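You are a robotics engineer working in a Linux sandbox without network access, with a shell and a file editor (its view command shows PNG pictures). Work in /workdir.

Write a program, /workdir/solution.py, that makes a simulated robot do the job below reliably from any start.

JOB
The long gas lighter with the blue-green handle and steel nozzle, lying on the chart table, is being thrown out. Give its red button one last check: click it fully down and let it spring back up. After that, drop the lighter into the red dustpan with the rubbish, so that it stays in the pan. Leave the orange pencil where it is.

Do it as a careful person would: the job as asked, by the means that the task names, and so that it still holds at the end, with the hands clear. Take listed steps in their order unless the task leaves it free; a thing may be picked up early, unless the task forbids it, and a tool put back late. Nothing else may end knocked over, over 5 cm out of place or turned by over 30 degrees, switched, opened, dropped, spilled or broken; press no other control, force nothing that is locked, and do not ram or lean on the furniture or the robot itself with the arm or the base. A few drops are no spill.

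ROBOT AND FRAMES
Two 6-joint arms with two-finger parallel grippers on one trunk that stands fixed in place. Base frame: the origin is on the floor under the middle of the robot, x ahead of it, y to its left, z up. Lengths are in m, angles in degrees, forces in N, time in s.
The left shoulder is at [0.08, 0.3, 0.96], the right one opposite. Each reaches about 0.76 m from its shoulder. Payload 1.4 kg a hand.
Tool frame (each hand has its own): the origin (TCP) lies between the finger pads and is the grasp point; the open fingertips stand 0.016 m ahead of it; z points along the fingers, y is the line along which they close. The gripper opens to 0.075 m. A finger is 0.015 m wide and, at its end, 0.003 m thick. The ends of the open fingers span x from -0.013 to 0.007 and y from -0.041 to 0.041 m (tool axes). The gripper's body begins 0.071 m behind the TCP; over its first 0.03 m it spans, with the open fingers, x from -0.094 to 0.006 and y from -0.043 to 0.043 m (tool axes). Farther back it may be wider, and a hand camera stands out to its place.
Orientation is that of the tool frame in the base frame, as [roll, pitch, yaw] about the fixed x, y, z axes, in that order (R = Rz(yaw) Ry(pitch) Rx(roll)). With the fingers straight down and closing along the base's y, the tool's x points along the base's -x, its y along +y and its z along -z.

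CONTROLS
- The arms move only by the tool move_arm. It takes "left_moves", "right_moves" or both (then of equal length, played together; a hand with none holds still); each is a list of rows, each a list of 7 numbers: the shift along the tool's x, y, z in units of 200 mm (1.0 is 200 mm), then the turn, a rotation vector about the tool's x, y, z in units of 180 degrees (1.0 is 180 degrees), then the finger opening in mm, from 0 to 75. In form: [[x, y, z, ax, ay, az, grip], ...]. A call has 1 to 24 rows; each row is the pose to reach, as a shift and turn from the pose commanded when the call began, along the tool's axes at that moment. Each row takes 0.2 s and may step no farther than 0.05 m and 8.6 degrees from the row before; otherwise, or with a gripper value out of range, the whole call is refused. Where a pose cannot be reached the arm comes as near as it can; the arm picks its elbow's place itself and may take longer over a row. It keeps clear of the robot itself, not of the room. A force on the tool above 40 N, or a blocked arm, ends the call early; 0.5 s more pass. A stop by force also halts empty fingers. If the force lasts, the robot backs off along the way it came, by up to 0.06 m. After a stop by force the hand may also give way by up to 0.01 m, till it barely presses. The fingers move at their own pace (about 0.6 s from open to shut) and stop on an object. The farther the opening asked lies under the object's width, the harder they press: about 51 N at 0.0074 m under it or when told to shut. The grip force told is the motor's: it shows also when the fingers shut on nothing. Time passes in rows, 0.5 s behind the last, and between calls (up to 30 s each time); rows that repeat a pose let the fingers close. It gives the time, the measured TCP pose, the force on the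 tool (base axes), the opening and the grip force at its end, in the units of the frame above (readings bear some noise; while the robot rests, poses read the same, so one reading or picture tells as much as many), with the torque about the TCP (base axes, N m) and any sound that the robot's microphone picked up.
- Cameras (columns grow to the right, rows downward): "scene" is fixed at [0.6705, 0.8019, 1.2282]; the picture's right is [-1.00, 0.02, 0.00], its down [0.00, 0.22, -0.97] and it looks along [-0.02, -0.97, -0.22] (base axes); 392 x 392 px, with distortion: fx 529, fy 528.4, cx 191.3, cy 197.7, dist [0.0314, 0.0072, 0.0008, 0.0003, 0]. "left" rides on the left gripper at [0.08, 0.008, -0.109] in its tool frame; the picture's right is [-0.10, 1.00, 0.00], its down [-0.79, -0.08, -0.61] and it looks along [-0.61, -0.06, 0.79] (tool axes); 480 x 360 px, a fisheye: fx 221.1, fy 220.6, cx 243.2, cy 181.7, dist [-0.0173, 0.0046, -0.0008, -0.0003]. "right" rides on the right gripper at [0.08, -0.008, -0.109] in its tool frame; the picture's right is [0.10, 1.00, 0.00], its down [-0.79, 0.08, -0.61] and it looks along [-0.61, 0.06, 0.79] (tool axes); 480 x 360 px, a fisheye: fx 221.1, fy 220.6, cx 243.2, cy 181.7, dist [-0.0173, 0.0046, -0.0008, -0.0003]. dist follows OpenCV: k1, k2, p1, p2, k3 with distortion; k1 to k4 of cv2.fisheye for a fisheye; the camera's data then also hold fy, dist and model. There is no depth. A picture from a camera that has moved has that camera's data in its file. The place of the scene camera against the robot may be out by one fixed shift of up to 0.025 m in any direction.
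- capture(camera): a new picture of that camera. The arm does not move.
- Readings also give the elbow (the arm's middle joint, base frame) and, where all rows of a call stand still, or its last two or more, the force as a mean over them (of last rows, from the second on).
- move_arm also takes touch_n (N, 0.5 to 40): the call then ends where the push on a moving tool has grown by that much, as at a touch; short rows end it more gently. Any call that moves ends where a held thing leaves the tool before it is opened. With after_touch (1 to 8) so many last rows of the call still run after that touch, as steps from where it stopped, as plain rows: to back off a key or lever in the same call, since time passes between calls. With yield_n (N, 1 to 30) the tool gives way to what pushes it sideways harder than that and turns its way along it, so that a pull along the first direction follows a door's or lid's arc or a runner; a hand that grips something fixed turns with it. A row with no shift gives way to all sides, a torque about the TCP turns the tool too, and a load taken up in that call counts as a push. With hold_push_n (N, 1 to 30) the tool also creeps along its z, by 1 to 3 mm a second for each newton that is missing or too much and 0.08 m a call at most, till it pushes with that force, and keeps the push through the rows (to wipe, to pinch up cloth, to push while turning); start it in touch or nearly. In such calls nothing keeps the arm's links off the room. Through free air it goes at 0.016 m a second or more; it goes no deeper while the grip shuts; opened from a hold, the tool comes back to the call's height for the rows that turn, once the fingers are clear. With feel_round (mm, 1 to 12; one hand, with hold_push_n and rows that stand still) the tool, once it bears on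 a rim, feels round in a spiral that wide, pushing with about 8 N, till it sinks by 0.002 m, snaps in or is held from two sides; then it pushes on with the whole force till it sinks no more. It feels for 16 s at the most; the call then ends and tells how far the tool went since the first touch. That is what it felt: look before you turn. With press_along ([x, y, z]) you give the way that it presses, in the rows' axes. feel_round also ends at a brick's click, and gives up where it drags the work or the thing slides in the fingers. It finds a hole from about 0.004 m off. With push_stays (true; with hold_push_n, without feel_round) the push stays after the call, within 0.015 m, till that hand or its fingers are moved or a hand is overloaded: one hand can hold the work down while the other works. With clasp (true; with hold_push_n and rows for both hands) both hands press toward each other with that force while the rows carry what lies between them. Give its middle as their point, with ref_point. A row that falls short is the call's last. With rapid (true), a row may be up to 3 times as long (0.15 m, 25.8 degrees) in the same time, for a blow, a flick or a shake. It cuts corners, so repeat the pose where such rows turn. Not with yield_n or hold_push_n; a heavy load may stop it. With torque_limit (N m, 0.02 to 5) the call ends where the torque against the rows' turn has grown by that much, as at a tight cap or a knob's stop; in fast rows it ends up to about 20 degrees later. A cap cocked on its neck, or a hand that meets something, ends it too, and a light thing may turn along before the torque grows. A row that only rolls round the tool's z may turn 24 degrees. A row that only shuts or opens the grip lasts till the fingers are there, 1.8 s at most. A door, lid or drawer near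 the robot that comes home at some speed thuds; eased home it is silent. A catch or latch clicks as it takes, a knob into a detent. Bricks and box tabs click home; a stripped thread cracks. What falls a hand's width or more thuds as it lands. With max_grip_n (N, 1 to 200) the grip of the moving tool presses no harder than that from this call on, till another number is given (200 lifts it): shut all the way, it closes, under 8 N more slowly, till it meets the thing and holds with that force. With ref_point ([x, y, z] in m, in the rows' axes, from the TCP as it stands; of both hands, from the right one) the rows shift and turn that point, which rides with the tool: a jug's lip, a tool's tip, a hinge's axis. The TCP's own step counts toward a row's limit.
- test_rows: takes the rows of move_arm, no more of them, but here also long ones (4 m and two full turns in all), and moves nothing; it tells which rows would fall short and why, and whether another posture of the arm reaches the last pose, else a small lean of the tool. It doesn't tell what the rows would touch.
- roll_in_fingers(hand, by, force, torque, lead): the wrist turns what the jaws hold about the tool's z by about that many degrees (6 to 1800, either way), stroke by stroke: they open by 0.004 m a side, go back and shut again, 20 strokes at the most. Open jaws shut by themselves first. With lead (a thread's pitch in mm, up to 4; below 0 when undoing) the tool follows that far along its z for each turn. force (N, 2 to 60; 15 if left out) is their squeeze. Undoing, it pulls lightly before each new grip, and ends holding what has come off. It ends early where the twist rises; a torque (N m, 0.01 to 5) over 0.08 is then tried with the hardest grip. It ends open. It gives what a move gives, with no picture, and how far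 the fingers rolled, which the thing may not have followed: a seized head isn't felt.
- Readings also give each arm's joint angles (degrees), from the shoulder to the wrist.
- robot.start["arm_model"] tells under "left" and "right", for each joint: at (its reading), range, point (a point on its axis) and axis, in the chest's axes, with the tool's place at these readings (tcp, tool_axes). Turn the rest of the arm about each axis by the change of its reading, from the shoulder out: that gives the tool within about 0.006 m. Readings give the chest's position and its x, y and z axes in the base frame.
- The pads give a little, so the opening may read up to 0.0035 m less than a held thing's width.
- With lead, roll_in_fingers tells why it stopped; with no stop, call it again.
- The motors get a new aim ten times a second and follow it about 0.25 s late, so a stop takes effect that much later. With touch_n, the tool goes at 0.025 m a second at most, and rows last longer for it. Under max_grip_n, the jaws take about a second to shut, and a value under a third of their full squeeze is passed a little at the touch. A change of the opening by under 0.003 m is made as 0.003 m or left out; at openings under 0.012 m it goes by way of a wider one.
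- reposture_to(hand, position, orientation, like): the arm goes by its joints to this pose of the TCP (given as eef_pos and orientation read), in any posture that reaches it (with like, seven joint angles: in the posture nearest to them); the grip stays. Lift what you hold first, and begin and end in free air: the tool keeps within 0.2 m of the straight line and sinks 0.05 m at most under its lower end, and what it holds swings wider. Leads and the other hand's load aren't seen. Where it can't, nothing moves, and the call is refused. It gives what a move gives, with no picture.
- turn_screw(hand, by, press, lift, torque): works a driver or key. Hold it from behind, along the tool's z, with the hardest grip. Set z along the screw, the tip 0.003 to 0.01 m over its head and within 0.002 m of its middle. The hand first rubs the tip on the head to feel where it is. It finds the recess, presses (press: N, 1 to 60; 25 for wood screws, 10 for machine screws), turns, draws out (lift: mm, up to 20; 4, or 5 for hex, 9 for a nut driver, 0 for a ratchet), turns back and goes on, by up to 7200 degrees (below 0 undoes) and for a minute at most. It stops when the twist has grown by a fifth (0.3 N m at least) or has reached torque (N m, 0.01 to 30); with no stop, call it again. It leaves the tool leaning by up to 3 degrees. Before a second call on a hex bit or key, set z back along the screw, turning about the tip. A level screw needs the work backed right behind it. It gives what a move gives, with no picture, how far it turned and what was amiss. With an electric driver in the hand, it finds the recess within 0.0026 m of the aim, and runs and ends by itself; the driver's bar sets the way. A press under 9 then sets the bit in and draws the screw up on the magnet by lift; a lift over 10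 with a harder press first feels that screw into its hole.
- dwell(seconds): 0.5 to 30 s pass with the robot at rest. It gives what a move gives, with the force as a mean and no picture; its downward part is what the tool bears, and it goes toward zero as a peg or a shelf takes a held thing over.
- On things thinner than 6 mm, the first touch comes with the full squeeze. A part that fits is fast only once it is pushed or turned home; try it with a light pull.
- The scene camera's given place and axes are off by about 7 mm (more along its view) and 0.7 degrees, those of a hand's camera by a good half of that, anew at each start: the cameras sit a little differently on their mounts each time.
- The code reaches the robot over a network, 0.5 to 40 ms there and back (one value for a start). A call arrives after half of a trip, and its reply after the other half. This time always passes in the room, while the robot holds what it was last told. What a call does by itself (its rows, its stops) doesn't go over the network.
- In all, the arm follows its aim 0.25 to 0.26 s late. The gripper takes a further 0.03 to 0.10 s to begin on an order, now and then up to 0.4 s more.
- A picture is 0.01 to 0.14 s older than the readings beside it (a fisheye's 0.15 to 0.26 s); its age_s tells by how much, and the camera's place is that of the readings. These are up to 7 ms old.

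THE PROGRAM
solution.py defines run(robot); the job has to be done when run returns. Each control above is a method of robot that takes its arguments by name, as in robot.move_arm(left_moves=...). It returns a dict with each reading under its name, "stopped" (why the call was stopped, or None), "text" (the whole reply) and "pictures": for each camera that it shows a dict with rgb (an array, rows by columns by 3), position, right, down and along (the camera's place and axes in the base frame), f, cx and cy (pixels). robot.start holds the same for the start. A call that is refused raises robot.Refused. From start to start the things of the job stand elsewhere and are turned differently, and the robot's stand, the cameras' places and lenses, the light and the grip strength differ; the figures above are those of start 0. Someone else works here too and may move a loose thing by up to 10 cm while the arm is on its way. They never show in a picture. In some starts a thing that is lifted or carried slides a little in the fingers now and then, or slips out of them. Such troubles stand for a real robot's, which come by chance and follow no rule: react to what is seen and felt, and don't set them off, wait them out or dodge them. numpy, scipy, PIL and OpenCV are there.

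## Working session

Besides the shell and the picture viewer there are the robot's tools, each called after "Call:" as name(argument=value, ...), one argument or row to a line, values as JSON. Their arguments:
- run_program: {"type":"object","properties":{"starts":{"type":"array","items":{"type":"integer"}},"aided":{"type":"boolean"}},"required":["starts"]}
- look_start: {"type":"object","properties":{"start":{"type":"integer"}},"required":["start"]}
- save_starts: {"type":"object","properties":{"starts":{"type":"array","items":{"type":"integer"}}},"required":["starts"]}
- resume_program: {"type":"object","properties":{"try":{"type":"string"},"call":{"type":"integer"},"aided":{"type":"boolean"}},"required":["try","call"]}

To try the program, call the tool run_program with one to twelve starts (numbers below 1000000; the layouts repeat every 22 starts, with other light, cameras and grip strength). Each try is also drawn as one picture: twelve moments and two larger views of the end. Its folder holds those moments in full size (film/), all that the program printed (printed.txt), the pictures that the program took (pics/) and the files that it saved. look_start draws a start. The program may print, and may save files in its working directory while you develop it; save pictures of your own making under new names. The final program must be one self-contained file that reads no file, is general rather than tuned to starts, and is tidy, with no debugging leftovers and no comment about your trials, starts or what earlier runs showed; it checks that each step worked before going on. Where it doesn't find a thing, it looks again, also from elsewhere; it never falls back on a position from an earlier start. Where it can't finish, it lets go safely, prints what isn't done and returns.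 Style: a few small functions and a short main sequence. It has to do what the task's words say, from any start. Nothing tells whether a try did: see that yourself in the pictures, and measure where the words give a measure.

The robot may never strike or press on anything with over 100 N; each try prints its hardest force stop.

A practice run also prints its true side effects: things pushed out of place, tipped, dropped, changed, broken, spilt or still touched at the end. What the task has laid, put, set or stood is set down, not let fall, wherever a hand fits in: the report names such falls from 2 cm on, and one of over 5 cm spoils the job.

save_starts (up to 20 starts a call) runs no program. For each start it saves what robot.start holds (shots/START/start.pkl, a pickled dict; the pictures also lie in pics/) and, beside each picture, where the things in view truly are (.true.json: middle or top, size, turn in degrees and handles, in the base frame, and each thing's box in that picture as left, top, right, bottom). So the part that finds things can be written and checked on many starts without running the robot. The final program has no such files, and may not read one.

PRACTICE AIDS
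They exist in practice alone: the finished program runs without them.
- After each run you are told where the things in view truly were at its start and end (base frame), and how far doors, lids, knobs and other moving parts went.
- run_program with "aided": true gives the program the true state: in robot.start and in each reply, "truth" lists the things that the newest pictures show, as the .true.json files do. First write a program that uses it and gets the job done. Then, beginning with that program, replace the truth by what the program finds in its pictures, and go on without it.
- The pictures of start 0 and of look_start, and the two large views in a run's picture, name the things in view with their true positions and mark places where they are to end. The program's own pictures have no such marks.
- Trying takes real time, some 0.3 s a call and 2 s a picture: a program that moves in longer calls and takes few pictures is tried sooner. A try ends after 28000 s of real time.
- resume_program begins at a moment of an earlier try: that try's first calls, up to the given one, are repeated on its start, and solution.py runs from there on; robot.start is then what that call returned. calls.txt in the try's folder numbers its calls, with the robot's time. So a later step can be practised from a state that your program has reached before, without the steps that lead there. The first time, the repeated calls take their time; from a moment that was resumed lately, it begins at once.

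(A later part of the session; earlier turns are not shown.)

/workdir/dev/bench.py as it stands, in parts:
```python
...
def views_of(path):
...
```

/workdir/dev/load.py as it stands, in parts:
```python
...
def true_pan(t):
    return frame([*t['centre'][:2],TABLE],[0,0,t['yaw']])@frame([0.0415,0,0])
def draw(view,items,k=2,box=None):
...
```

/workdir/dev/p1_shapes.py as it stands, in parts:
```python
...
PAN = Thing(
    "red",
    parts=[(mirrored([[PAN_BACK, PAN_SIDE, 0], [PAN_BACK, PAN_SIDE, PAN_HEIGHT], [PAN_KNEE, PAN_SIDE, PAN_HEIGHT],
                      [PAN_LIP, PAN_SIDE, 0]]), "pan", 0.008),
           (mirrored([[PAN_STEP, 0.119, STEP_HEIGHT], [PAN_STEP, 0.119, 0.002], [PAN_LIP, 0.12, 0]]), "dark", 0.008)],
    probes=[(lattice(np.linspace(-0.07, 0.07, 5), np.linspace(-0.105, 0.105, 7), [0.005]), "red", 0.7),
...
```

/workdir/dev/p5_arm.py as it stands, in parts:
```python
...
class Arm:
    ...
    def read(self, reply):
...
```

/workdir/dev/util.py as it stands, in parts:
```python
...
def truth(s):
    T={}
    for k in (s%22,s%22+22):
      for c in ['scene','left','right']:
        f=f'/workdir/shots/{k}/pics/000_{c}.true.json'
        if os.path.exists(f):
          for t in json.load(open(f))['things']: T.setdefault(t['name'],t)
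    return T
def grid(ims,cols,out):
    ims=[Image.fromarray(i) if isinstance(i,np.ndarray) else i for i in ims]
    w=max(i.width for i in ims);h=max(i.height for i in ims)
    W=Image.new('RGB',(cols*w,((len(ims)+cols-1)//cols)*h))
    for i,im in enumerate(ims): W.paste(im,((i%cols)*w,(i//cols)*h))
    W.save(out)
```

```bash
cd /workdir/dev && cat p3_chain.py p4_plan.py p5_arm.py
```

```text
# ---------------------------------------------------------------- kinematics

class Chain:
    """One arm in closed form. Joints: swivel, lift, elbow, wrist pitch, wrist yaw and roll, in degrees."""

    LOW = np.array([-110, -60, 15, -72, -87, -118])
    HIGH = np.array([110, 110, 158, 101, 87, 118])

    def __init__(self, model, chest):
        points = np.array(model["point"]) + chest
        self.base = np.array([*points[0][:2], points[1][2]])
        self.offset = np.linalg.norm(points[1] - self.base)
        axis = unit(np.array(model["axis"][6]))
        wrist = points[6] + axis * dot(points[5] - points[6], axis)
        self.links = np.linalg.norm(np.diff([points[1], points[3], points[4], wrist], axis=0), axis=1)
        self.wrist = np.array(model["tool_axes"]) @ (wrist - chest - model["tcp"])

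    def joints(self, pose):
        """The joints for tool poses; the elbow reads 0 where the pose is out of reach."""
        upper, fore, last = self.links
        wrist = carry(pose, [self.wrist])[..., 0, :] - self.base
        out = unit(wrist * [1, 1, 0])
        left = np.cross(UP, out)
        x, y, z = (pose[..., :3, k] for k in range(3))
        link = unit(z - left * dot(z, left)[..., None])
        hinge = np.cross(link, left)
        reach = wrist - last * link - self.offset * out
        r, h = dot(reach, out), reach[..., 2]
        elbow = np.arccos(np.clip((r * r + h * h - upper ** 2 - fore ** 2) / (2 * upper * fore), -1, 1))
        lift = np.arctan2(r, h) - np.arctan2(fore * np.sin(elbow), upper + fore * np.cos(elbow))
        pitch = (np.arctan2(dot(link, out), link[..., 2]) - lift - elbow + np.pi) % (2 * np.pi) - np.pi
        return np.degrees(np.stack([np.radians(bearing(out)), lift, elbow, pitch, np.arcsin(dot(z, left)),
                                    np.arctan2(dot(y, hinge), -dot(x, hinge))], -1))

    def pose(self, joints):
        swivel, lift, elbow, pitch, yaw, roll = joints
        pose = frame(self.base, [0, 0, swivel]) @ frame([self.offset, 0, 0])
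        for angle, length in zip((lift, elbow, pitch), self.links):
            pose = pose @ about("y", angle) @ frame(length * UP)
        return pose @ about("x", -yaw) @ about("z", roll) @ frame(-self.wrist)

    def slack(self, pose):
        """Degrees left to the nearest joint limit; a nearly straight elbow counts as one."""
        joints = self.joints(pose)
        return np.minimum(joints - self.LOW, self.HIGH - joints).min(-1)

    def nearest(self, pose):
        """The joints for a pose; if it is out of reach, those that keep its place and come closest in turn."""
        joints = self.joints(pose)
        if self.slack(pose) > 0:
            return joints

        def miss(angles):
            error = inv(pose) @ self.pose(angles)
            return np.r_[1000 * place(error), rotvec(error)]

        return least_squares(miss, np.clip(joints, self.LOW + 1, self.HIGH - 1), bounds=(self.LOW, self.HIGH)).x

    def lifted(self, pose, height):
        """The pose raised by the shoulder alone, which is possible wherever the pose itself is."""
        away = (carry(pose, [self.wrist])[..., 0, :] - self.base) * [1, 1, 0]
        shoulder = frame(self.base + self.offset * unit(away))
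        angle = np.degrees(height / dot(place(pose) - place(shoulder), unit(away)))
        return shoulder @ frame(turn=np.cross(unit(away), UP) * angle[..., None]) @ inv(shoulder) @ pose

    def path(self, first, last, step=0.035):
        """Poses with the joints turning evenly from the first angles to the last, in steps that fit a row."""
        for count in itertools.count(int(np.abs(last - first).max() / 8) + 1):
            poses = np.array([self.pose(q) for q in np.linspace(first, last, count + 1)])
            steps = inv(poses[:-1]) @ poses[1:]
            if all(np.linalg.norm(place(s)) < step and np.linalg.norm(rotvec(s)) < 8 for s in steps):
                return poses

    def sinking(self, joints):
        """How far the fingertips sink for each joint's turn, in metres a radian."""
        heights = [carry(self.pose(joints + step), [FINGERTIP])[0, 2] for step in 0.01 * np.eye(7, 6)]
        return (heights[6] - np.array(heights[:6])) / np.radians(0.01)


# ---------------------------------------------------------------- planning

FINGERS_DOWN = about("y", 180)
HOVER = 0.06
JAWS_APART = 0.046
INSTRUMENT_DEPTH, INSTRUMENT_HEIGHT = 0.345, TABLE + 0.17


def filled(corners, spacing):
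    """Points on all lines between the corners, thinned to the given spacing."""
    shares = np.linspace(0, 1, 9)[:, None, None, None]
    points = np.vstack([corners, (corners[:, None] * shares + corners[None] * (1 - shares)).reshape(-1, 3)])
    return points[np.unique(np.round(points / spacing), axis=0, return_index=True)[1]]


def hand_points(opening):
    """Points that stand for the gripper, its camera and the wrist in clearance checks."""
    parts = hand_parts(opening)
    camera = lattice([0.074, 0.1], [-0.018, 0.018], [-0.105, -0.133])
    stalk = lattice(np.linspace(0, 0.07, 5), [0], [-0.115])
    tips = np.vstack([blade[blade[:, 2] > 0] for blade in parts[:2]])
    return np.vstack([tips, camera, stalk] + [filled(blade, 0.012) for blade in parts[:2]]
                     + [filled(part, 0.03) for part in parts[2:]])


def wrist_motor(chain, pose):
    """Points on the motor that stands out from the wrist."""
    wrist = carry(pose, [chain.wrist])
    left = np.cross(UP, unit((wrist - chain.base) * [1, 1, 0]))
    out = unit(np.cross(pose[..., None, :3, 2], left))
    ring = lattice([0.1], [-0.033, 0.033], [-0.033, 0.033])
    return wrist + out * ring[:, :1] + left * ring[:, 1:2] + np.cross(out, left) * ring[:, 2:]


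LIGHTER_POINTS = np.vstack([lattice(np.linspace(-0.058, 0.058, 9), [-0.012, 0.012], [-0.01, 0.01]),
                            lattice(np.linspace(0.07, NOZZLE_END, 12), [0], [0])])


class World:
    """Where things are, as last seen. `edge` lies on the table's front edge, its x pointing to the instruments."""

    def __init__(self):
        self.lighter = self.pan = self.edge = None
        self.posts = []

    def middle(self):
        known = [place(pose) for pose in (self.lighter, self.pan) if pose is not None]
        return np.mean(known or [[0.7, 0, TABLE]], 0)

    def heights(self, points, margin):
        """The height of what stands under each point, everything being wider by the margin."""
        if self.pan is None:
            return np.full(points.shape[:-1], TABLE + 0.064)
        x, y = np.moveaxis(((points - place(self.pan)) @ self.pan[:3, :3])[..., :2], -1, 0)
        y = np.abs(y)
        footprint = (x > PAN_BACK - margin) & (x < PAN_LIP + margin) & (y < PAN_SIDE + margin)
        hollow = (x > PAN_BACK + 0.012 + margin) & (y < PAN_SIDE - 0.003 - margin)
        floor = np.where(x > PAN_STEP - margin, STEP_HEIGHT, 0.002)
        wall = np.interp(x - margin, [PAN_KNEE, PAN_LIP], [PAN_HEIGHT, 0])
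        height = footprint * np.where(hollow, floor, np.maximum(wall, floor))
        height[(x > PAN_GRIP - margin) & (x < PAN_BACK + 0.012 + margin) & (y < 0.013 + margin)] = 0.064
        for post in self.posts:
            height[np.linalg.norm(points[..., :2] - post[:2], axis=-1) < 0.06 + margin] = 0.27
        return TABLE + height

    def gap(self, points, margin):
        """The least height of a set of points over the things under them; below 0 also among the instruments."""
        depth = (points - place(self.edge)) @ self.edge[:3, 0]
        instruments = (depth > INSTRUMENT_DEPTH - margin) & (points[..., 2] > INSTRUMENT_HEIGHT - margin)
        return np.where(instruments, -0.05, points[..., 2] - self.heights(points, margin)).min(-1)


def body(chain, poses, opening):
    return np.concatenate([carry(poses, hand_points(opening)), wrist_motor(chain, poses)], -2)


def strain(chain, poses):
    """A cost for coming near the joints' limits; infinite beyond them."""
    slack = chain.slack(poses)
    return np.where(slack > 3, 2 * ramp(slack, 15, 3) ** 2, np.inf)


def crowding(world, chain, poses, opening):
    """A cost for coming near other things, at the poses and on the way down to them; infinite for a hit."""
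    points = body(chain, poses, opening)
    cost = sum(price * (world.gap(points, margin) < 0) for margin, price in ((0.002, np.float64(1e9)), (0.008, 3), (0.016, 1)))
    cost = cost + 1e9 * (world.gap(body(chain, chain.lifted(poses, HOVER), opening), 0.004) < 0)
    bulk = points[..., np.r_[hand_points(opening)[:, 2] < -0.02, [True] * 4], :]
    return np.where(cost < 1e9, cost + 8 * ramp(world.gap(bulk, 0.004), 0.025, 0.005) ** 2, np.inf)


def cheapest(costs, extra, count=1):
    """Indices and totals of the best candidates, working out the dear extra cost only as far as needed."""
    order = np.argsort(costs)[:min(np.isfinite(costs).sum(), 3000)]
    totals = np.full(len(order), np.inf)
    for first in range(0, len(order), 150):
        batch = order[first:first + 150]
        if costs[batch[0]] > np.sort(totals)[:count][-1]:
            break
        totals[first:first + 150] = costs[batch] + extra(batch)
    best = [k for k in np.argsort(totals)[:count] if np.isfinite(totals[k])]
    return order[best], totals[best]


def ground_frame(lighter):
    """The lighter's frame turned about its length so that z is as near as can be to straight up."""
    pose = lighter.copy()
    pose[:3, 1] = unit(np.cross(UP, pose[:3, 0]))
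    pose[:3, 2] = np.cross(pose[:3, 0], pose[:3, 1])
    return pose


def plan_press(world, chain):
    """The cost and the tool's pose, in the lighter's frame, for the shut fingertips on the button."""
    yaw, pitch, roll = lattice(range(0, 360, 15), range(-36, 37, 6), range(-60, 61, 6)).T
    poses = about("z", yaw) @ about("x", roll) @ about("y", pitch) @ FINGERS_DOWN
    down = -poses[:, 2, :3]
    contact = FINGERTIP + np.clip(5 * down, -1, 1) * [0.004, 0.002, 0]
    poses[:, :3, 3] = BUTTON - (poses[:, :3, :3] @ contact[..., None])[..., 0]
    tools = world.lighter @ poses
    costs = ((pitch / 20) ** 2 + (roll / 20) ** 2 + strain(chain, tools)
             + 0.8 * np.sin(np.radians(yaw)) ** 2 + 0.8 * np.sin(np.radians(yaw / 2)) ** 2)

    def extra(batch):
        bulk = carry(poses[batch], hand_points(0)[hand_points(0)[:, 2] < -0.02])
        over = (np.abs(bulk[..., 1]) < 0.025) & (bulk[..., 0] > -0.07) & (bulk[..., 2] < 0.03 - 0.01 * (bulk[..., 0] > 0.07))
        return crowding(world, chain, tools[batch], 0) + np.where(over.any(-1), np.inf, 0)

    best, total = cheapest(costs, extra)
    return (total[0], poses[best[0]]) if len(best) else (np.inf, None)


def plan_grasps(world, chain, places):
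    """Costs and tool poses, in the lighter's ground frame, of ways to take the handle: the best of each kind."""
    x, flip, pitch, roll = lattice(places, (0, 180), range(-36, 37, 9), range(-21, 22, 7)).T
    poses = about("x", roll) @ about("z", flip) @ about("y", pitch) @ FINGERS_DOWN
    poses[:, :3, 3] = np.outer(x, [1, 0, 0]) - poses[:, :3, :3] @ [0, 0, 0.007]
    tips = carry(poses, lattice([-0.005, 0.007], [-JAWS_APART / 2, JAWS_APART / 2], [0.016]))
    poses = raised(poses, -0.008 - tips[..., 2].min(-1))
    tools = ground_frame(world.lighter) @ poses
    costs = (pitch / 28) ** 2 + (roll / 10) ** 2 + ((x - 0.005) / 0.04) ** 2 + strain(chain, tools)
    open_to = np.isfinite(costs)
    costs[open_to] += crowding(world, chain, tools[open_to], JAWS_APART)
    kinds = costs.reshape(-1, 7)
    best = 7 * np.arange(len(kinds)) + kinds.argmin(1)
    return [(costs[k], poses[k]) for k in best[np.argsort(costs[best])] if np.isfinite(costs[k])]


def gripped(grasp):
    """The tool in the lighter's frame once the pads lie flat on the handle, with z on the side of the wrist."""
    lighter = inv(grasp)
    x = unit(lighter[:3, 0] * [1, 0, 1])
    z = np.cross(x, [0, 1, 0]) * -np.sign(x[0])
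    lighter[:3] = np.transpose([x, np.cross(z, x), z, place(lighter) * [1, 0, 1]])
    return inv(lighter)


def misplacement(poses):
    """How badly the lighter lies at these poses in the pan's frame: near or over its walls, or out over the lip."""
    butt, neck, tip, middle = np.moveaxis(carry(poses, lattice([-0.052, 0.052, NOZZLE_END, 0.068], [0], [0])), -2, 0)
    cost = (np.hypot(middle[..., 0], middle[..., 1]) / 0.05) ** 2
    for point, radius in ((butt, 0.016), (neck, 0.016), (tip, 0.005)):
        room = np.minimum(PAN_SIDE - 0.003 - np.abs(point[..., 1]), point[..., 0] - PAN_BACK - 0.012) - radius
        front = (PAN_LIP if point is tip else PAN_STEP - radius) - point[..., 0]
        cost = cost + (np.minimum(room - 0.018, 0) / 0.009) ** 2 + (np.minimum(front - 0.005, 0) / 0.018) ** 2
    return cost


@functools.cache
def pan_spots():
    """Good poses for the lighter in the pan's frame, a few for each direction, and their costs."""
    spots = []
    for yaw in range(0, 360, 6):
        poses = frame(lattice(np.arange(-0.06, 0.07, 0.01), np.arange(-0.08, 0.09, 0.01), [0.014]), [0, 0, yaw])
        poses = poses @ frame([-0.068, 0, 0])
        costs = misplacement(poses)
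        spots += [(poses[k], costs[k]) for k in np.argsort(costs)[[0, 1, 2, 4, 6, 9, 13, 18, 24]] if costs[k] < 20]
    return np.array([pose for pose, _ in spots]), np.array([cost for _, cost in spots])


def plan_release(world, chain, hold):
    """The cost and the tool's pose for letting go over one of the spots; `hold` is the tool in the lighter's frame."""
    poses, spot_costs = pan_spots()
    poses = world.pan @ poses
    pitch, roll = lattice(range(-30, 31, 10), range(-80, 81, 10)).T
    leans = about("y", pitch) @ about("x", roll)
    clear = np.concatenate([carry(leans, LIGHTER_POINTS), carry(leans @ hold, hand_points(JAWS_APART))], 1)
    rise = np.maximum(-0.010 - clear[..., 2].min(-1), 0)
    lighters = (poses[:, None] @ raised(leans, rise)).reshape(-1, 4, 4)
    rise = np.tile(rise, len(poses))
    tools = lighters @ hold
    costs = (spot_costs[:, None] + (pitch / 25) ** 2 + (roll / 45) ** 2).ravel() + (rise / 0.02) ** 2 + strain(chain, tools)
    extra_rise = np.zeros(len(costs))

    def extra(batch):
        bulk = body(chain, tools[batch], JAWS_APART)
        low = np.minimum(world.gap(bulk, 0.012) - 0.003, world.gap(carry(lighters[batch], LIGHTER_POINTS), 0.003))
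        extra_rise[batch] = more = np.maximum(-low, 0)
        final = raised(tools[batch], more)
        return (((rise[batch] + more) ** 2 - rise[batch] ** 2) / 0.02 ** 2 + crowding(world, chain, final, JAWS_APART)
                + np.where(chain.slack(final) > 3, 0, np.inf))

    best, total = cheapest(costs, extra)
    if len(best): k=best[0]; globals()['DBG']=[float(x) for x in (round(spot_costs[k//len(pitch)],1),pitch[k%len(pitch)],roll[k%len(pitch)],round((rise[k]+extra_rise[k])*1000))] #dbg
    return (total[0], raised(tools[best[0]], extra_rise[best[0]])) if len(best) else (np.inf, None)


# ---------------------------------------------------------------- the arms

class Arm:
    """One arm with its gripper and camera. `aim` holds the joints as commanded, `joints` as read."""

    PLAY = np.array([0.15, 0.55, 0.4, 0.3, 0.2, 0.2])
    STIFFNESS = np.array([70, 70, 70, 30, 10, 10])
    OPEN_TIPS = np.array([[0.0065, -0.0394, 0.016], [0.0065, 0.0394, 0.016]])

    def __init__(self, robot, name):
        self.robot, self.name = robot, name
        self.chain = Chain(robot.start["arm_model"][name], np.array(robot.start["chest position"]))
        self.read(robot.start)
        self.opening, self.aim, self.load = 0.075, self.joints, None
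        self.parking = self.lookout(self.chain.base * [1, 2, 1] + [0.8, 0, 0], reach=0.26)
        self.mount = inv(self.pose) @ View(robot.start["pictures"][name]).pose

    def read(self, reply):
        turn = Rotation.from_euler("xyz", reply[f"{self.name}_orientation"], degrees=True)
        self.pose = frame(reply[f"{self.name}_eef_pos"], np.degrees(turn.as_rotvec()))
        self.joints = self.chain.joints(self.pose)
        self.force = np.array(reply[f"{self.name}_wrist_force"])
        self.width = reply[f"{self.name}_gripper_width"]
        self.stopped = reply.get("stopped")
        LOG.append(('read', self.name, {k: v for k, v in reply.items() if k != 'pictures'})) #dbg

    def play(self, poses):
        """Shift the command as from the first of these poses to the others, till the arm is stopped."""
        for first in range(0, len(poses) - 1, 24):
            steps = inv(poses[first]) @ poses[first + 1:first + 25]
            rows = [np.r_[place(step) / 0.2, rotvec(step) / 180, 1000 * self.opening].tolist() for step in steps]
            self.read(self.robot.move_arm(**{f"{self.name}_moves": rows}))
            if self.stopped:
                self.aim = self.joints
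                note('STOPPED', self.stopped) #dbg
                return

    def command(self, joints, step=0.035):
        poses, self.aim = self.chain.path(self.aim, joints, step), joints
        self.play(poses)

    def move(self, goal, step=0.035):
        """Go to a pose, taking up the play that friction leaves in each joint."""
        error = self.chain.nearest(goal) - self.joints
        lag = np.clip(self.aim - self.joints, -self.PLAY, self.PLAY)
        self.aim = self.joints + lag
        self.command(self.joints + error + np.where(np.abs(error) > 0.1, np.sign(error) * self.PLAY, lag), step)
        if self.stopped:
            raise Trouble(f"the {self.name} arm was stopped ({self.stopped})")

    def settle(self, goal, within=0.002, tries=3):
        for _ in range(tries):
            self.move(goal, 0.015)
            if np.linalg.norm(place(self.pose) - place(goal)) < within:
                break
        note('settle', _, 1000 * (place(self.pose) - place(goal)), 'slack', round(float(self.chain.slack(goal)))) #dbg

    def fingers(self, opening):
        self.opening = opening
        self.play(np.array([np.eye(4)] * 3))

    def holding(self):
        return self.opening == 0 and 0.018 < self.width < 0.036

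    def look(self):
        self.read(self.robot.dwell(seconds=0.5))
        return self.view(self.robot.capture(camera=self.name)["pictures"][self.name])

    def view(self, picture):
        view = View(picture)
        view.pose, view.tool = self.pose @ self.mount, self.pose
        for part in hand_parts(self.width):
            view.hide(carry(self.pose, part))
        LOG.append(('view', self.name, picture, view.pose, self.pose, self.width)) #dbg
        return view

    def calibrate(self, views):
        """Shift the camera's mount so that the open fingertips lie where the pictures show them."""
        view, tips = views[0], carry(views[0].tool, self.OPEN_TIPS)
        for some in [views] + [[one] for one in views]:
            seen = fingertips(some, view.pixels(tips))
            fit = least_squares(lambda mm: (view.pixels(tips - view.pose[:3, :3] @ mm / 1000) - seen).ravel(), np.zeros(3))
            note('calib', self.name, fit.x, fit.fun) #dbg
            if np.abs(fit.fun).max() < 1.4 and np.linalg.norm(fit.x) < 22:
                self.mount = self.mount @ frame(fit.x / 1000)
                return

    def lookout(self, target, turn=0, reach=0.35):
        """A pose high and close to the body from which the camera sees the table round a target."""
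        swivel = frame(self.chain.base, [0, 0, np.clip(bearing(target - self.chain.base) + turn, -55, 55)])
        return swivel @ frame([reach, 0, 0.16], [0, -32, 0]) @ FINGERS_DOWN
```

```bash
cd /workdir/dev && cat p6_room.py p7_job.py p9_debug.py; cat load.py util.py lv.py bench.py t7.py; ls /workdir /workdir/tries 2>/dev/null
```

```text
def map_room(views, world):
    T = {t['name']: t for e in LOG if e[0] == 'read' for t in e[2].get('truth', [])}
    T.update({t['name']: t for t in ROBOT.start['truth']})
    c = np.array(T['top navigation drawer']['centre']); n = -unit(np.array(T['top navigation drawer']['axis']))
    world.edge = frame(c - n * (.631 - .458), [0, 0, bearing(n)])
    world.posts = [np.array(T['portable radio']['centre'])] if 'portable radio' in T else []


# ---------------------------------------------------------------- getting about

def travel(arm, world, goal):
    """Go to a pose by the lowest way that keeps the hand and its load clear of everything."""
    chain, routes = arm.chain, []
    retracted = arm.lookout((place(arm.pose) + place(goal)) / 2)
    for via, rise in itertools.product(([], [retracted]), (0, 0.025, 0.05, 0.08, 0.12)):
        stops = [chain.lifted(arm.pose, rise), *via, chain.lifted(goal, rise)]
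        joints = [chain.nearest(stop) for stop in stops]
        poses = np.vstack([chain.path(first, last) for first, last in zip(joints, joints[1:])])
        room = world.gap(body(chain, poses, arm.opening), 0.015).min() - 0.04
        if arm.load is not None:
            room = min(room, world.gap(carry(poses @ inv(arm.load), LIGHTER_POINTS), 0.015).min() - 0.025)
        routes.append((room, stops if rise else stops[1:-1]))
        if room > 0:
            break
    room, stops = max(routes, key=lambda route: route[0])
    note('travel', arm.name, len(routes), room, chain.nearest(goal)) #dbg
    for stop in stops + [goal]:
        arm.move(stop)


def park(arm, world):
    if not alike(arm.pose, arm.parking, 0.04, 10):
        travel(arm, world, arm.parking)


def get_ready(arms, world):
    """Raise the hands, set their cameras right and take in the room."""
    views = []
    for arm in arms:
        first = arm.view(arm.robot.start["pictures"][arm.name])
        arm.move(raised(arm.pose, 0.06))
        arm.move(arm.lookout(world.middle()))
        view = arm.look()
        arm.calibrate([view, first])
        view.pose = arm.pose @ arm.mount
        views.append(view)
        arm.move(arm.parking)
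    map_room(views, world)
    survey(arms, world, views)


def overviews(arms, world):
    """Pictures of the table from one place after another."""
    for turn in (0, 30, -30):
        for arm in sorted(arms, key=lambda arm: np.linalg.norm(arm.chain.base - world.middle())):
            for other in arms:
                if other is not arm:
                    park(other, world)
            travel(arm, world, arm.lookout(world.middle(), turn))
            yield arm.look()
    for arm in arms:
        park(arm, world)
    yield View(arms[0].robot.capture(camera="scene")["pictures"]["scene"])


def survey(arms, world, views=()):
    """Find the lighter and the pan, looking from more places till one picture shows both well."""
    carried = any(arm.holding() for arm in arms)
    merits = {"pan": 0, "lighter": 2 * carried}
    for batch in itertools.chain([views], ([view] for view in overviews(arms, world))):
        for view in batch:
            lighter, pan = (None, find(view, PAN)) if carried else find_both(view)
            together = 0.3 * bool(lighter and pan and min(lighter.merit, pan.merit) > 1)
            for name, sighting in (("lighter", lighter), ("pan", pan)):
                if sighting and sighting.merit + together > merits[name]:
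                    merits[name] = sighting.merit + together
                    setattr(world, name, sighting.level)
        if min(merits.values()) > 1:
            return
    if min(merits.values()) == 0:
        raise Trouble(f"the {min(merits, key=merits.get)} is nowhere to be seen")


def line_up(arms, world, planner):
    """Bring a hand over the lighter, planning anew till it lies where the plan has it."""
    for _ in range(4):
        arm, offset, opening = planner(arms, world)
        planned = world.lighter
        for other in arms:
            if other is not arm:
                park(other, world)
        arm.fingers(opening)
        travel(arm, world, arm.chain.lifted(planned @ offset, HOVER + 0.02))
        lighter, pan = find_both(arm.look())
        if not lighter:
            break
        world.lighter = lighter.level
        if pan and pan.merit > 0.9:
            world.pan = pan.level
        if alike(planned, world.lighter, 0.02, 7):
            return arm, offset, lighter.pose
    raise Trouble("the lighter is not where it was")


def descend(arm, lighter, offset, heights):
    """Come down towards a pose in the lighter's frame, aiming anew from a picture at each height."""
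    for height in heights:
        arm.settle(arm.chain.lifted(lighter @ offset, height))
        sighting = track(arm.look(), LIGHTER, lighter)
        if not sighting:
            raise Trouble("the lighter has moved")
        lighter = sighting.pose
        note('tip', height, 1000 * carry(inv(lighter) @ arm.pose, [FINGERTIP])[0], 'want', 1000 * carry(offset, [FINGERTIP])[0]) #dbg
    return lighter


# ---------------------------------------------------------------- the click

def choose_press(arms, world):
    cost, offset, arm = min(((*plan_press(world, arm.chain), arm) for arm in arms), key=lambda plan: plan[0])
    if offset is None:
        raise Trouble("the button is out of reach")
    note('PRESS plan', arm.name, cost, 'tilt', np.degrees(np.arccos(-offset[2, 2])), 'yaw', bearing(-offset[:3, 0])) #dbg
    return arm, offset, 0


def bear_down(arm):
    """Press straight down with rising force, by bending each joint as such a force would. True if it got there."""
    rest, bend = arm.aim, np.degrees(arm.chain.sinking(arm.joints) / arm.STIFFNESS)
    newtons = 0
    while newtons < 60 and arm.force[2] < PRESS_FORCE and not arm.stopped:
        newtons += np.clip(PRESS_FORCE + 1 - arm.force[2], 2, 7)
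        arm.command(rest + newtons * bend, 0.008)
        note('bear', newtons, arm.force, 1000 * place(arm.pose)) #dbg
    reached = newtons < 60
    arm.robot.capture(camera='scene') #dbg
    view = arm.look()
    track(view, LIGHTER, DBG_L) #dbg
    arm.command(rest, 0.015)
    return reached


PRESS_FORCE = 32


def click(arms, world):
    arm, offset, lighter = line_up(arms, world, choose_press)
    lighter = descend(arm, lighter, offset, (0.035, 0.016))
    arm.settle(arm.chain.lifted(lighter @ offset, 0.016))
    arm.move(raised(lighter @ offset, -0.003), 0.005)
    s = track(arm.look(), LIGHTER, lighter); note('CONTACT', s and 1000 * (carry(inv(s.pose) @ arm.pose, [FINGERTIP])[0] - carry(offset, [FINGERTIP])[0]), 1000 * (carry(inv(lighter) @ arm.pose, [FINGERTIP])[0] - carry(offset, [FINGERTIP])[0]), arm.force); globals()['DBG_L'] = lighter #dbg
    pressed = bear_down(arm)
    arm.move(raised(arm.pose, 0.02), 0.01)
    arm.move(arm.chain.lifted(arm.pose, HOVER))
    if not pressed:
        raise Trouble("the button did not go down")


# ---------------------------------------------------------------- the disposal

def choose_grasp(arms, world):
    """The grasp that is best together with the way of letting go that it leads to."""
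    best = np.inf, None, None
    places = (-0.03, 0.005, 0.035) if world.lighter[2, 2] > 0.8 else (-0.03, -0.005)
    for arm in arms:
        for cost, grasp in plan_grasps(world, arm.chain, places):
            if cost < best[0]:
                cost += plan_release(world, arm.chain, gripped(grasp))[0]
                if cost < best[0]: keep = DBG, np.degrees(np.arccos(-grasp[2, 2])), 1000 * grasp[0, 3] #dbg
                best = min(best, (cost, arm, grasp), key=lambda plan: plan[0])
    cost, arm, grasp = best
    if arm is None:
        raise Trouble("no hand can bring the lighter to the pan")
    note('GRASP plan', arm.name, cost, keep) #dbg
    return arm, inv(world.lighter) @ ground_frame(world.lighter) @ grasp, JAWS_APART


def check_hold(arm, view):
    """Measure how the lighter sits in the fingers."""
    if not arm.holding():
        arm.load = None
        raise Trouble("the lighter is not in the fingers")
    hinge = frame([0, 0, 0.005])
    starts = (arm.pose @ hinge @ about("y", pitch) @ inv(arm.held @ hinge) for pitch in (0, -20, 20))
    sightings = filter(None, [track(view, LIGHTER, pose, 0.008, 5.0) for pose in starts])
    sighting = max(sightings, key=lambda sighting: sighting.match, default=None)
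    if sighting:
        arm.held = inv(sighting.pose) @ arm.pose
    arm.load = gripped(arm.held)
    note('hold', arm.width * 1000, 1000 * place(arm.load), rotvec(arm.load @ inv(FINGERS_DOWN))) #dbg


def pick_up(arms, world):
    arm, offset, lighter = line_up(arms, world, choose_grasp)
    lighter = descend(arm, lighter, offset, (0.04, 0.012))
    arm.settle(lighter @ offset)
    arm.held = inv(lighter) @ arm.pose
    note('before grip', 1000 * place(arm.held), 1000 * place(offset), arm.force) #dbg
    arm.fingers(0)
    arm.move(arm.chain.lifted(arm.pose, 0.04), 0.015)
    check_hold(arm, arm.look())
    return arm


def look_past_load(arm, pan):
    """Check the hold, and find the pan near the given pose."""
    view = arm.look()
    check_hold(arm, view)
    view.hide(carry(arm.pose @ inv(arm.held), LIGHTER.parts[0][0]))
    return track(view, PAN, pan, 0.015, 3.0)


def deliver(arm, world):
    for _ in range(4):
        cost, goal = plan_release(world, arm.chain, arm.load)
        if goal is None:
            raise Trouble("the pan is out of reach")
        note('RELEASE plan', cost, DBG, 'tilt', np.degrees(np.arccos(-goal[2, 2]))) #dbg
        load, planned = arm.load, world.pan
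        travel(arm, world, arm.chain.lifted(goal, HOVER))
        pan = look_past_load(arm, planned)
        if not pan:
            raise Trouble("the pan has moved")
        world.pan = levelled(pan.pose, frame())
        if alike(load, arm.load, 0.008, 8) and alike(planned, world.pan, 0.02, 7):
            break
    goal = pan.pose @ inv(planned) @ goal
    arm.settle(arm.chain.lifted(goal, 0.02), 0.004, 2)
    arm.settle(goal, 0.004, 2)
    arm.robot.capture(camera='scene'); look_past_load(arm, pan.pose) #dbg
    arm.fingers(JAWS_APART)
    arm.load = None
    arm.robot.capture(camera='scene') #dbg
    arm.move(arm.chain.lifted(arm.pose @ frame([0, 0, -0.03]), 0.02), 0.01)
    arm.move(arm.chain.lifted(arm.pose, HOVER))


def in_pan(world):
    """Whether the handle lies on the pan's floor and the nozzle is not far out."""
    points = carry(inv(world.pan) @ world.lighter, lattice([-0.045, 0.068, NOZZLE_END], [0], [0]))
    note('RESULT', 1000 * points[:, :2].ravel()) #dbg
    outside = np.max([PAN_BACK - points[:, 0], points[:, 0] - [PAN_LIP, PAN_STEP, PAN_LIP], np.abs(points[:, 1]) - PAN_SIDE], 0)
    return (outside < [0, 0, 0.04]).all()


def throw_out(arms, world):
    holder = next((arm for arm in arms if arm.holding()), None)
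    if holder or not in_pan(world):
        deliver(holder or pick_up(arms, world), world)
        survey(arms, world)
    if not in_pan(world):
        raise Trouble("the lighter does not lie in the pan")


def attempt(step, arms, world, tries):
    """Do a step; after any trouble, take a new look at the table and start the step again."""
    for left in reversed(range(tries)):
        try:
            return step(arms, world)
        except Trouble as trouble:
            note('TROUBLE', trouble) #dbg
            if not left:
                raise
        for arm in arms:
            back_off(arm)
        survey(arms, world)


def back_off(arm):
    """Bring a hand up out of whatever it was doing, open unless it holds the lighter."""
    if not arm.holding():
        arm.load = None
    if arm.pose[2, 3] < TABLE + 0.08:
        arm.move(arm.chain.lifted(arm.pose, HOVER), 0.015)
    if not arm.holding() and arm.opening < JAWS_APART:
        arm.fingers(JAWS_APART)


def run(robot):
    arms, world = [Arm(robot, name) for name in ("left", "right")], World()
    get_ready(arms, world)
    attempt(click, arms, world, 5)
    attempt(throw_out, arms, world, 8)


_run = run
def run(robot):
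    import pickle, traceback, time
    globals()['ROBOT'] = robot
    t0 = time.process_time()
    try:
        _run(robot)
    except Exception:
        note(traceback.format_exc()); print(traceback.format_exc()[-600:])
    pickle.dump(LOG, open('log.pkl', 'wb'))
    open('notes.txt', 'w').write('\n'.join(e[1] for e in LOG if e[0] == 'note') + '\n')
    print('cpu', round(time.process_time() - t0))
import time
for _f in sorted(__import__('glob').glob('/workdir/dev/p[0-8]_*.py')): exec(compile(open(_f).read(),_f,'exec'))
from util import *
def toolpose(r,h):
    return frame(r[h+'_eef_pos'],np.degrees(Rotation.from_euler('xyz',r[h+'_orientation'],degrees=True).as_rotvec()))
def true_lighter(t):
    return frame(t['centre'],[0,0,t['yaw']])@frame([-0.0675,0,0])
def true_pan(t):
    return frame([*t['centre'][:2],TABLE],[0,0,t['yaw']])@frame([0.0415,0,0])
def draw(view,items,k=2,box=None):
    im=view.rgb.astype(np.uint8).copy(); im[view.clear<.5]=im[view.clear<.5]//2+np.array([0,0,50],np.uint8)
    im=cv2.resize(im,None,fx=k,fy=k,interpolation=cv2.INTER_CUBIC)
    for thing,pose in items:
        for part in thing.parts:
            pts,edge,n,found,seen=edges_near(view,pose,part,2.5)
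            for u,f in zip(view.pixels(carry(pose,pts)),found):
                cv2.circle(im,tuple(np.clip((u+.5)*k-.5,-99,9999).round().astype(int).tolist()),1,(0,255,0) if f else (255,0,255),-1)
        if thing is LIGHTER:
            u=view.pixels(carry(pose,[[NOZZLE_END,0,0]]))[0]; cv2.circle(im,tuple(np.clip((u+.5)*k-.5,-99,9999).round().astype(int).tolist()),3,(255,255,0),1)
    if box: im=im[box[1]*k:box[3]*k,box[0]*k:box[2]*k]
    return im
import json,pickle,glob,cv2,sys,os
from PIL import Image, ImageDraw
import numpy as np
np.set_printoptions(precision=4,suppress=True,linewidth=170)
def pic(f):
    f=f.replace('.png','')
    d=json.load(open(f+'.json')); d['rgb']=np.array(Image.open(f+'.png').convert('RGB')); return d
def start(s): return pickle.load(open(f'/workdir/shots/{s}/start.pkl','rb'))
def truth(s):
    T={}
    for k in (s%22,s%22+22):
      for c in ['scene','left','right']:
        f=f'/workdir/shots/{k}/pics/000_{c}.true.json'
        if os.path.exists(f):
          for t in json.load(open(f))['things']: T.setdefault(t['name'],t)
    return T
def grid(ims,cols,out):
    ims=[Image.fromarray(i) if isinstance(i,np.ndarray) else i for i in ims]
    w=max(i.width for i in ims);h=max(i.height for i in ims)
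    W=Image.new('RGB',(cols*w,((len(ims)+cols-1)//cols)*h))
    for i,im in enumerate(ims): W.paste(im,((i%cols)*w,(i//cols)*h))
    W.save(out)
# usage: lv.py run idx,idx,...  -> /tmp/z.png with refitted outlines
exec(open('load.py').read())
def views_of(run):
    out=[]
    for e in pickle.load(open(glob.glob(f'/workdir/runs/{run}*/log.pkl')[0],'rb')):
        if e[0]=='view':
            v=View(e[2]); v.pose,v.tool,v.width,v.name,v.fits,v.picture=e[3],e[4],e[5],e[1],[],e[2]
            for part in hand_parts(v.width): v.hide(carry(v.tool,part))
            out.append(v)
        if e[0]=='fit': out[-1].fits.append((LIGHTER if e[1]=='teal' else PAN,e[2]))
    return out
if __name__=='__main__':
    V=views_of(sys.argv[1]); print(len(V))
    ims=[]
    for i in eval('['+sys.argv[2]+']'):
        v=V[i]; items=v.fits[:1]
        if not items or len(sys.argv)>4:
            items=[(t,s.pose) for t in (LIGHTER,PAN) for s in [find(v,t)] if s]
        ims.append(draw(v,items,2)[:600,40:920])
    grid(ims,int(sys.argv[3]),'/tmp/z.png')
# finds on logged views against the truth of the reply that followed
exec(open('load.py').read())
import multiprocessing as mp
def views_of(path):
    out=[]; T={}; L=pickle.load(open(path,'rb')); pend=[]
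    for e in L:
        if e[0]=='view':
            v=View(e[2]); v.pose,v.tool,v.width,v.name,v.fits,v.picture,v.notes=e[3],e[4],e[5],e[1],[],e[2],[]
            for part in hand_parts(v.width): v.hide(carry(v.tool,part))
            v.truth=dict(T); out.append(v); pend.append(v)
        if e[0]=='read':
            T.update({t['name']:t for t in e[2].get('truth',[])})
            for v in pend: v.truth=dict(T)
            pend=[]
        if e[0]=='fit': out[-1].fits.append((LIGHTER if e[1]=='teal' else PAN,e[2]))
        if e[0]=='note' and out: out[-1].notes.append(e[1])
    return out
def err(s,P):
    if not s: return '-'
    d=(place(s.level)-place(P))[:2]*1000; a=(bearing(s.level[:3,0])-bearing(P[:3,0])+180)%360-180
    return f'{np.hypot(*d):.0f}/{a:.0f} m{s.match:.2f} s{s.seen:.2f} d{s.detail:.1f} M{s.merit:.2f} r{s.dbg[2]}'
def one(path):
    o=[]; V=[(i,v) for i,v in enumerate(views_of(path)) if not v.fits and v.tool[2,3]>0.93 and v.width!=0.075 or (v.tool[2,3]>1.1 and v.width==.075)]
    for i,v in V[:int(os.environ.get('N',7))]:
        l,p=find_both(v); T=v.truth
        if 'long gas lighter' in T and 'dustpan' in T:
            o.append(f"{path.split('/')[-2]} {i} {v.name[0]} z{v.tool[2,3]:.2f} L {err(l,true_lighter(T['long gas lighter']))} | P {err(p,true_pan(T['dustpan']))}")
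    return '\n'.join(o)
if __name__=='__main__':
    with mp.Pool(2) as P: print('\n'.join(P.map(one,sorted(sum([glob.glob(f'/workdir/runs/{a}*/log.pkl') for a in sys.argv[1:]],[])))))
exec(open('load.py').read())
def world_of(s):
    T=truth(s); w=World(); w.lighter=true_lighter(T['long gas lighter']); w.pan=true_pan(T['dustpan'])
    dr=T['top navigation drawer']; n=-unit(np.array(dr['axis'])); w.edge=frame(np.array(dr['centre'])-n*(.631-.458),[0,0,bearing(n)])
    w.posts=[np.array(T['portable radio']['centre'])] if 'portable radio' in T else []
    return w
def ypr(P):
    z=P[:3,2]; return f"tilt {np.degrees(np.arccos(-z[2])):.0f}"
if __name__=='__main__':
  d=start(0); C={h:Chain(d['arm_model'][h],np.array(d['chest position'])) for h in('left','right')}
  SP=pan_spots(); print(len(SP[0]))
  for s in range(22):
    w=world_of(s); t0=time.time(); line=f'{s:2d} '
    for h,c in C.items():
        cost,P=plan_press(w,c)
        if P is not None: line+=f'press {h[0]} {cost:.1f} {ypr(w.lighter@P)} yaw {bearing(-P[:3,0]):.0f} | '
    print(line)
    for h,c in C.items():
        best=(np.inf,)
        for gc,G in plan_grasps(w,c,(-0.03,0.005,0.035)):
            if gc>best[0]: break
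            rc,R=plan_release(w,c,G,(w.pan@SP[0],SP[1]))
            if gc+rc<best[0]: best=(gc+rc,gc,G,R,DBG)
        if len(best)>1: print(f'      {h} total {best[0]:.1f} grasp {best[1]:.1f} {ypr(best[2])} x {best[2][0,3]:.3f} q {c.joints(w.lighter@best[2]).round()} release {ypr(best[3])} spot/pitch/roll/rise {[float(x) for x in best[4]]} q {c.joints(best[3]).round()} {time.time()-t0:.0f}s')
/workdir:
__pycache__
dev
pics
runs
shots
solution.py
start0
tbl.py
```

```bash
cd /workdir/dev && ls ../runs && N=8 python bench.py 008 && cat ../runs/008_start3/notes.txt | cut -c1-200 | head -80
```

```text
003_start0
004_start0
005_start0
006_start1
006_start2
007_start0
008_start1
008_start2
008_start3
008_start4
008_start5
008_start6
008_start1 1 l z1.12 L 19/-1 m0.95 s1.00 d1.0 M1.53 r0 | P 25/-2 m0.76 s0.91 d0.5 M1.04 r0
008_start1 3 r z1.12 L 23/-1 m0.92 s1.00 d1.0 M1.40 r0 | P 18/-1 m0.90 s0.97 d0.9 M1.25 r0
008_start1 4 l z1.01 L 13/-2 m1.00 s1.00 d1.0 M1.53 r0 | P 18/-2 m0.78 s0.72 d0.3 M0.82 r0
008_start1 9 l z0.98 L 10/-3 m0.96 s1.00 d1.0 M1.49 r0 | P -
008_start1 15 l z1.12 L 39/-3 m0.82 s1.00 d0.5 M1.27 r0 | P 25/-1 m0.75 s0.84 d0.5 M0.92 r0
008_start1 16 r z1.12 L 24/-0 m0.94 s1.00 d0.9 M1.28 r0 | P 19/-1 m0.90 s0.93 d0.9 M1.18 r0
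008_start1 17 r z1.12 L 17/0 m0.83 s1.00 d0.4 M1.16 r2 | P 19/-1 m0.91 s0.90 d0.8 M1.14 r0
008_start2 1 l z1.12 L 18/5 m0.95 s1.00 d1.0 M1.52 r0 | P 37/5 m0.87 s0.94 d0.9 M1.18 r0
008_start2 3 r z1.12 L 37/1 m0.90 s1.00 d0.9 M1.41 r0 | P 28/-2 m0.80 s0.95 d0.8 M1.13 r0
008_start2 4 l z1.01 L 13/5 m0.98 s1.00 d1.0 M1.56 r0 | P 32/4 m0.92 s0.68 d0.9 M0.99 r0
008_start2 9 r z0.99 L 11/-0 m0.88 s1.00 d0.9 M1.34 r0 | P -
008_start2 10 r z0.99 L 13/-1 m0.93 s0.85 d1.0 M1.31 r0 | P -
008_start2 11 l z0.98 L 6/5 m0.95 s1.00 d1.0 M1.51 r0 | P 26/5 m0.90 s0.85 d0.9 M1.17 r0
008_start2 12 r z0.99 L 13/-1 m0.94 s1.00 d0.9 M1.47 r0 | P -
008_start2 13 l z1.12 L 14/5 m0.93 s1.00 d1.0 M1.49 r0 | P 34/5 m0.78 s0.81 d0.5 M0.96 r0
008_start3 1 l z1.12 L 7/-1 m0.92 s1.00 d1.0 M1.40 r0 | P -
008_start3 3 r z1.12 L 19/0 m0.95 s1.00 d1.0 M1.48 r0 | P -
008_start3 4 r z1.12 L 17/0 m0.95 s1.00 d1.0 M1.48 r0 | P -
008_start3 5 l z1.12 L 11/-2 m0.93 s1.00 d1.0 M1.42 r0 | P -
008_start3 6 r z1.12 L 25/-1 m0.95 s1.00 d1.0 M1.47 r0 | P -
008_start3 7 l z1.12 L 8/-1 m0.92 s1.00 d1.0 M1.39 r0 | P -
008_start3 8 r z1.12 L 9/2 m0.96 s1.00 d1.0 M1.49 r0 | P 20/1 m0.69 s0.93 d0.5 M0.92 r0
008_start3 9 l z1.12 L 11/-1 m0.94 s0.54 d0.0 M0.79 r0 | P -
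008_start4 1 l z1.12 L 18/-10 m0.95 s1.00 d1.0 M1.54 r1 | P 10/-5 m0.84 s0.88 d0.6 M1.00 r0
008_start4 3 r z1.12 L 28/-3 m0.95 s1.00 d1.0 M1.39 r0 | P 38/-3 m0.90 s1.00 d0.9 M1.22 r0
008_start4 4 l z1.01 L 4/-5 m0.97 s1.00 d1.0 M1.51 r0 | P -
008_start4 5 l z1.01 L 5/-5 m0.99 s1.00 d1.0 M1.53 r0 | P -
008_start4 10 l z0.99 L 5/-5 m1.00 s0.94 d1.0 M1.51 r0 | P -
008_start4 17 l z1.12 L 17/-9 m0.84 s0.89 d0.5 M1.17 r0 | P -
008_start4 18 r z1.12 L 25/-3 m0.87 s1.00 d0.7 M1.23 r0 | P 26/-3 m0.87 s1.00 d0.8 M1.18 r0
008_start5 0 l z0.98 L - | P -
008_start5 1 l z1.12 L - | P -
008_start5 3 r z1.12 L - | P -
008_start5 4 l z1.12 L - | P -
008_start5 5 r z1.12 L - | P -
008_start5 6 l z1.12 L 16/-1 m0.93 s0.77 d0.7 M1.15 r0 | P 16/-1 m0.74 s0.99 d0.5 M1.04 r0
008_start5 7 r z1.12 L - | P -
008_start5 8 l z1.12 L - | P 17/-1 m0.76 s1.00 d0.6 M1.06 r0
008_start6 1 l z1.12 L 10/0 m0.96 s1.00 d1.0 M1.54 r0 | P 12/0 m0.83 s0.80 d0.5 M0.95 r0
008_start6 3 r z1.12 L 20/3 m0.90 s1.00 d1.0 M1.42 r0 | P 9/3 m0.89 s0.96 d0.8 M1.28 r0
008_start6 4 l z1.01 L 8/-0 m1.00 s1.00 d1.0 M1.58 r0 | P 8/0 m0.87 s1.00 d0.8 M1.20 r0
008_start6 9 r z0.98 L 9/3 m0.93 s1.00 d0.9 M1.42 r0 | P -
008_start6 10 r z0.99 L 12/2 m0.99 s0.92 d1.0 M1.44 r0 | P -
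008_start6 11 r z0.99 L 12/2 m1.00 s0.85 d1.0 M1.35 r0 | P -
008_start6 12 r z0.97 L 8/3 m0.94 s1.00 d0.9 M1.43 r0 | P -
008_start6 13 l z1.12 L 11/0 m0.96 s1.00 d1.0 M1.54 r0 | P 12/0 m0.86 s0.74 d0.5 M0.89 r0
calib left [-0.7  3.1  0.2] [-0.1 -0.5  0.   0.5]
calib right [-1.   2.5  0.8] [-0.   0.4  0.  -0.4]
find red None
find teal (0.88 1.00 0.95 1.30 (1.15 0.70 0) [ 591.8 -212.1  892. ] -66.78)
find red None
find teal (0.95 1.00 1.00 1.44 (1.33 0.40 0) [ 599.6 -175.4  892. ] -65.36)
travel right 1 0.12 [13.   4.4 56.2 87.4  0.  -0. ]
find red None
find teal (0.95 1.00 1.00 1.43 (1.31 0.40 0) [ 601.4 -179.3  892. ] -64.87)
travel right 1 0.12 [-20.5 -14.3  72.9  89.4   0.   -0. ]
travel left 1 0.12 [-41.4   4.4  56.2  87.4  -0.    0. ]
find red None
find teal (0.90 1.00 1.00 1.34 (1.17 0.60 0) [ 592.8 -210.2  892. ] -67.38)
travel left 1 0.12 [ 20.6 -14.4  73.   89.4  -0.    0. ]
travel right 1 0.12 [43.   4.4 56.2 87.4  0.  -0. ]
find red None
find teal (0.89 1.00 1.00 1.36 (1.26 0.20 0) [ 600.4 -168.9  892. ] -66.36)
travel right 1 0.12 [-20.5 -14.3  72.9  89.4   0.   -0. ]
travel left 1 0.12 [-11.4   4.4  56.2  87.4  -0.    0. ]
find red None
find teal (0.86 1.00 0.95 1.28 (1.12 0.80 0) [ 587.8 -210.8  892. ] -66.69)
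travel left 1 0.12 [ 20.6 -14.4  73.   89.4  -0.    0. ]
travel right 1 0.12 [-17.    4.4  56.2  87.4   0.   -0. ]
find red (0.64 0.93 0.43 0.83 (0.72 1.20 0) [ 556.  -601.6  880. ] -133.71)
find teal (0.95 1.00 1.00 1.43 (1.29 0.20 0) [ 598.9 -188.1  892. ] -63.24)
travel right 1 0.18 [-20.5 -14.3  72.9  89.4   0.   -0. ]
travel left 1 0.18 [-55.    4.4  56.2  87.4  -0.    0. ]
find red None
find teal (0.97 0.60 0.00 0.84 (0.95 1.20 0) [ 627.9 -228.3  892. ] -64.24)
travel left 1 0.18 [ 20.6 -14.4  73.   89.4  -0.    0. ]
find red None
find teal (0.82 1.00 0.42 1.14 (0.95 0.50 0) [ 596.3 -195.1  892. ] -69.49)
PRESS plan right 1.06 tilt 18.00 yaw -30.00
travel right 1 0.07 [  6.1  42.8  31.8  79.3  -3.5 100.9]
find red None
find teal (1.00 1.00 1.00 1.53 (1.48 0.70 0) [ 589.1 -187.7  892. ] -65.26)
settle 1 [-0.3 -0.6 -0.3] slack 18
track teal 0.99 0.99 1.00 [ 1.7 -2.9  1.6] [ 0.8 -0.5 -0.2]
tip 0.04 [35.9  7.5 52.5] want [36.   1.6 19.6]
settle 0 [0.8 0.4 1.6] slack 19
track teal 1.00 0.87 0.84 [ 0.2 -0.9 -0.7] [ 0.6 -0.2  0.1]
tip 0.02 [36.6  5.5 37.9] want [36.   1.6 19.6]
settle 2 [-1.1  0.5 -2. ] slack 19
track teal 0.99 0.84 0.74 [-1.3 -0.3  0. ] [0.2 0.1 0.1]
CONTACT [3.1 3.8 7.6] [1.9 3.5 7.6] [-3.8 -0.1 -0.3]
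bear 7.00 [2.2 0.3 9.5] [ 598.4 -225.1  929.1]
bear 14.00 [-3.   0.3 15. ] [ 598.2 -224.8  924.6]
bear 21.00 [-8.8  0.1 22.4] [ 596.4 -225.4  920.1]
bear 28.00 [-7.7 -0.5 29.1] [ 594.7 -225.3  911.5]
bear 31.90 [-5.1 -0.8 35.4] [ 594.8 -225.4  909.9]
track teal 1.00 0.75 0.47 [ -2.7  -6.9 -19.7] [-1.   1.4  0.4]
RESULT [-338.6 -304.  -297.1 -198.9 -250.5  -80.8]
GRASP plan right 5.66 ((0.80 -20.00 30.00 24.00) 22.66 2.84)
travel right 1 0.04 [ 11.6  41.5  36.2  75.7 -14.4  76.8]
find red None
find teal (0.96 1.00 1.00 1.44 (1.36 1.50 0) [ 591.4 -187.3  892. ] -65.40)
settle 1 [-0.7 -0.2 -0.4] slack 31
track teal 0.89 0.86 0.79 [-0.4 -1.6  0.9] [ 2.7 -0.5 -0.3]
tip 0.04 [ 9.4 10.9 37.7] want [ 6.8  2.1 -0.6]
settle 2 [ 2.9  1.2 12.4] slack 39
track teal 0.89 0.89 1.00 [ 0.3  1.4 -3.3] [ 0.1 -1.2 -0.3]
tip 0.01 [ 8.5  8.7 26.5] want [ 6.8  2.1 -0.6]
settle 2 [ 8.7  0.3 22.3] slack 39
before grip [ 7.3  9.  35.4] [ 2.8 -1.6 14.4] [-9.1 -1.4 21. ]
TROUBLE the lighter is not in the fingers
travel right 2 0.00 [-10.5   4.4  56.2  87.4   0.   -0. ]
find red (0.69 1.00 0.42 0.90 (0.63 1.10 0) [ 556.7 -600.8  880. ] -133.79)
find teal (0.95 1.00 1.00 1.40 (1.20 0.30 0) [ 641.3 -174.3  892. ] -65.21)
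travel right 1 0.18 [-20.5 -14.3  72.9  89.4   0.   -0. ]
travel left 1 0.18 [-51.9   4.4  56.2  87.4  -0.    0. ]
find red None
find teal (0.68 0.79 0.00 0.71 (0.74 2.40 2) [ 745.  -253.1  894. ] -56.56)
travel left 1 0.18 [ 20.6 -14.4  73.   89.4  -0.    0. ]
travel right 1 0.18 [20.7  4.4 56.2 87.4  0.  -0. ]
find red None
find teal (0.95 1.00 1.00 1.41 (1.24 0.40 0) [ 641.6 -162.8  892. ] -66.91)
travel right 1 0.18 [-20.5 -14.3  72.9  89.4   0.   -0. ]
travel left 1 0.18 [-21.7   4.4  56.2  87.4  -0.    0. ]
find red None
find teal (0.89 1.00 0.84 1.28 (1.09 0.70 0) [ 634.7 -200.9  892. ] -68.19)
```

```bash
cd /workdir/dev && cat > t16.py <<'EOF'
exec(open('bench.py').read().split("if __name__")[0])
ims=[]
for run,idx in (('008_start3',(3,4,8)),('008_start5',(6,8)),('008_start1',(1,))):
    V=views_of(f'/workdir/runs/{run}/log.pkl')
    for i in idx:
        v=V[i]; P=true_pan(v.truth['dustpan'])
        ims.append(draw(v,[(PAN,P)],1))
grid(ims,3,'/tmp/z.png')
EOF
python t16.py
```

```text
(no output)
```

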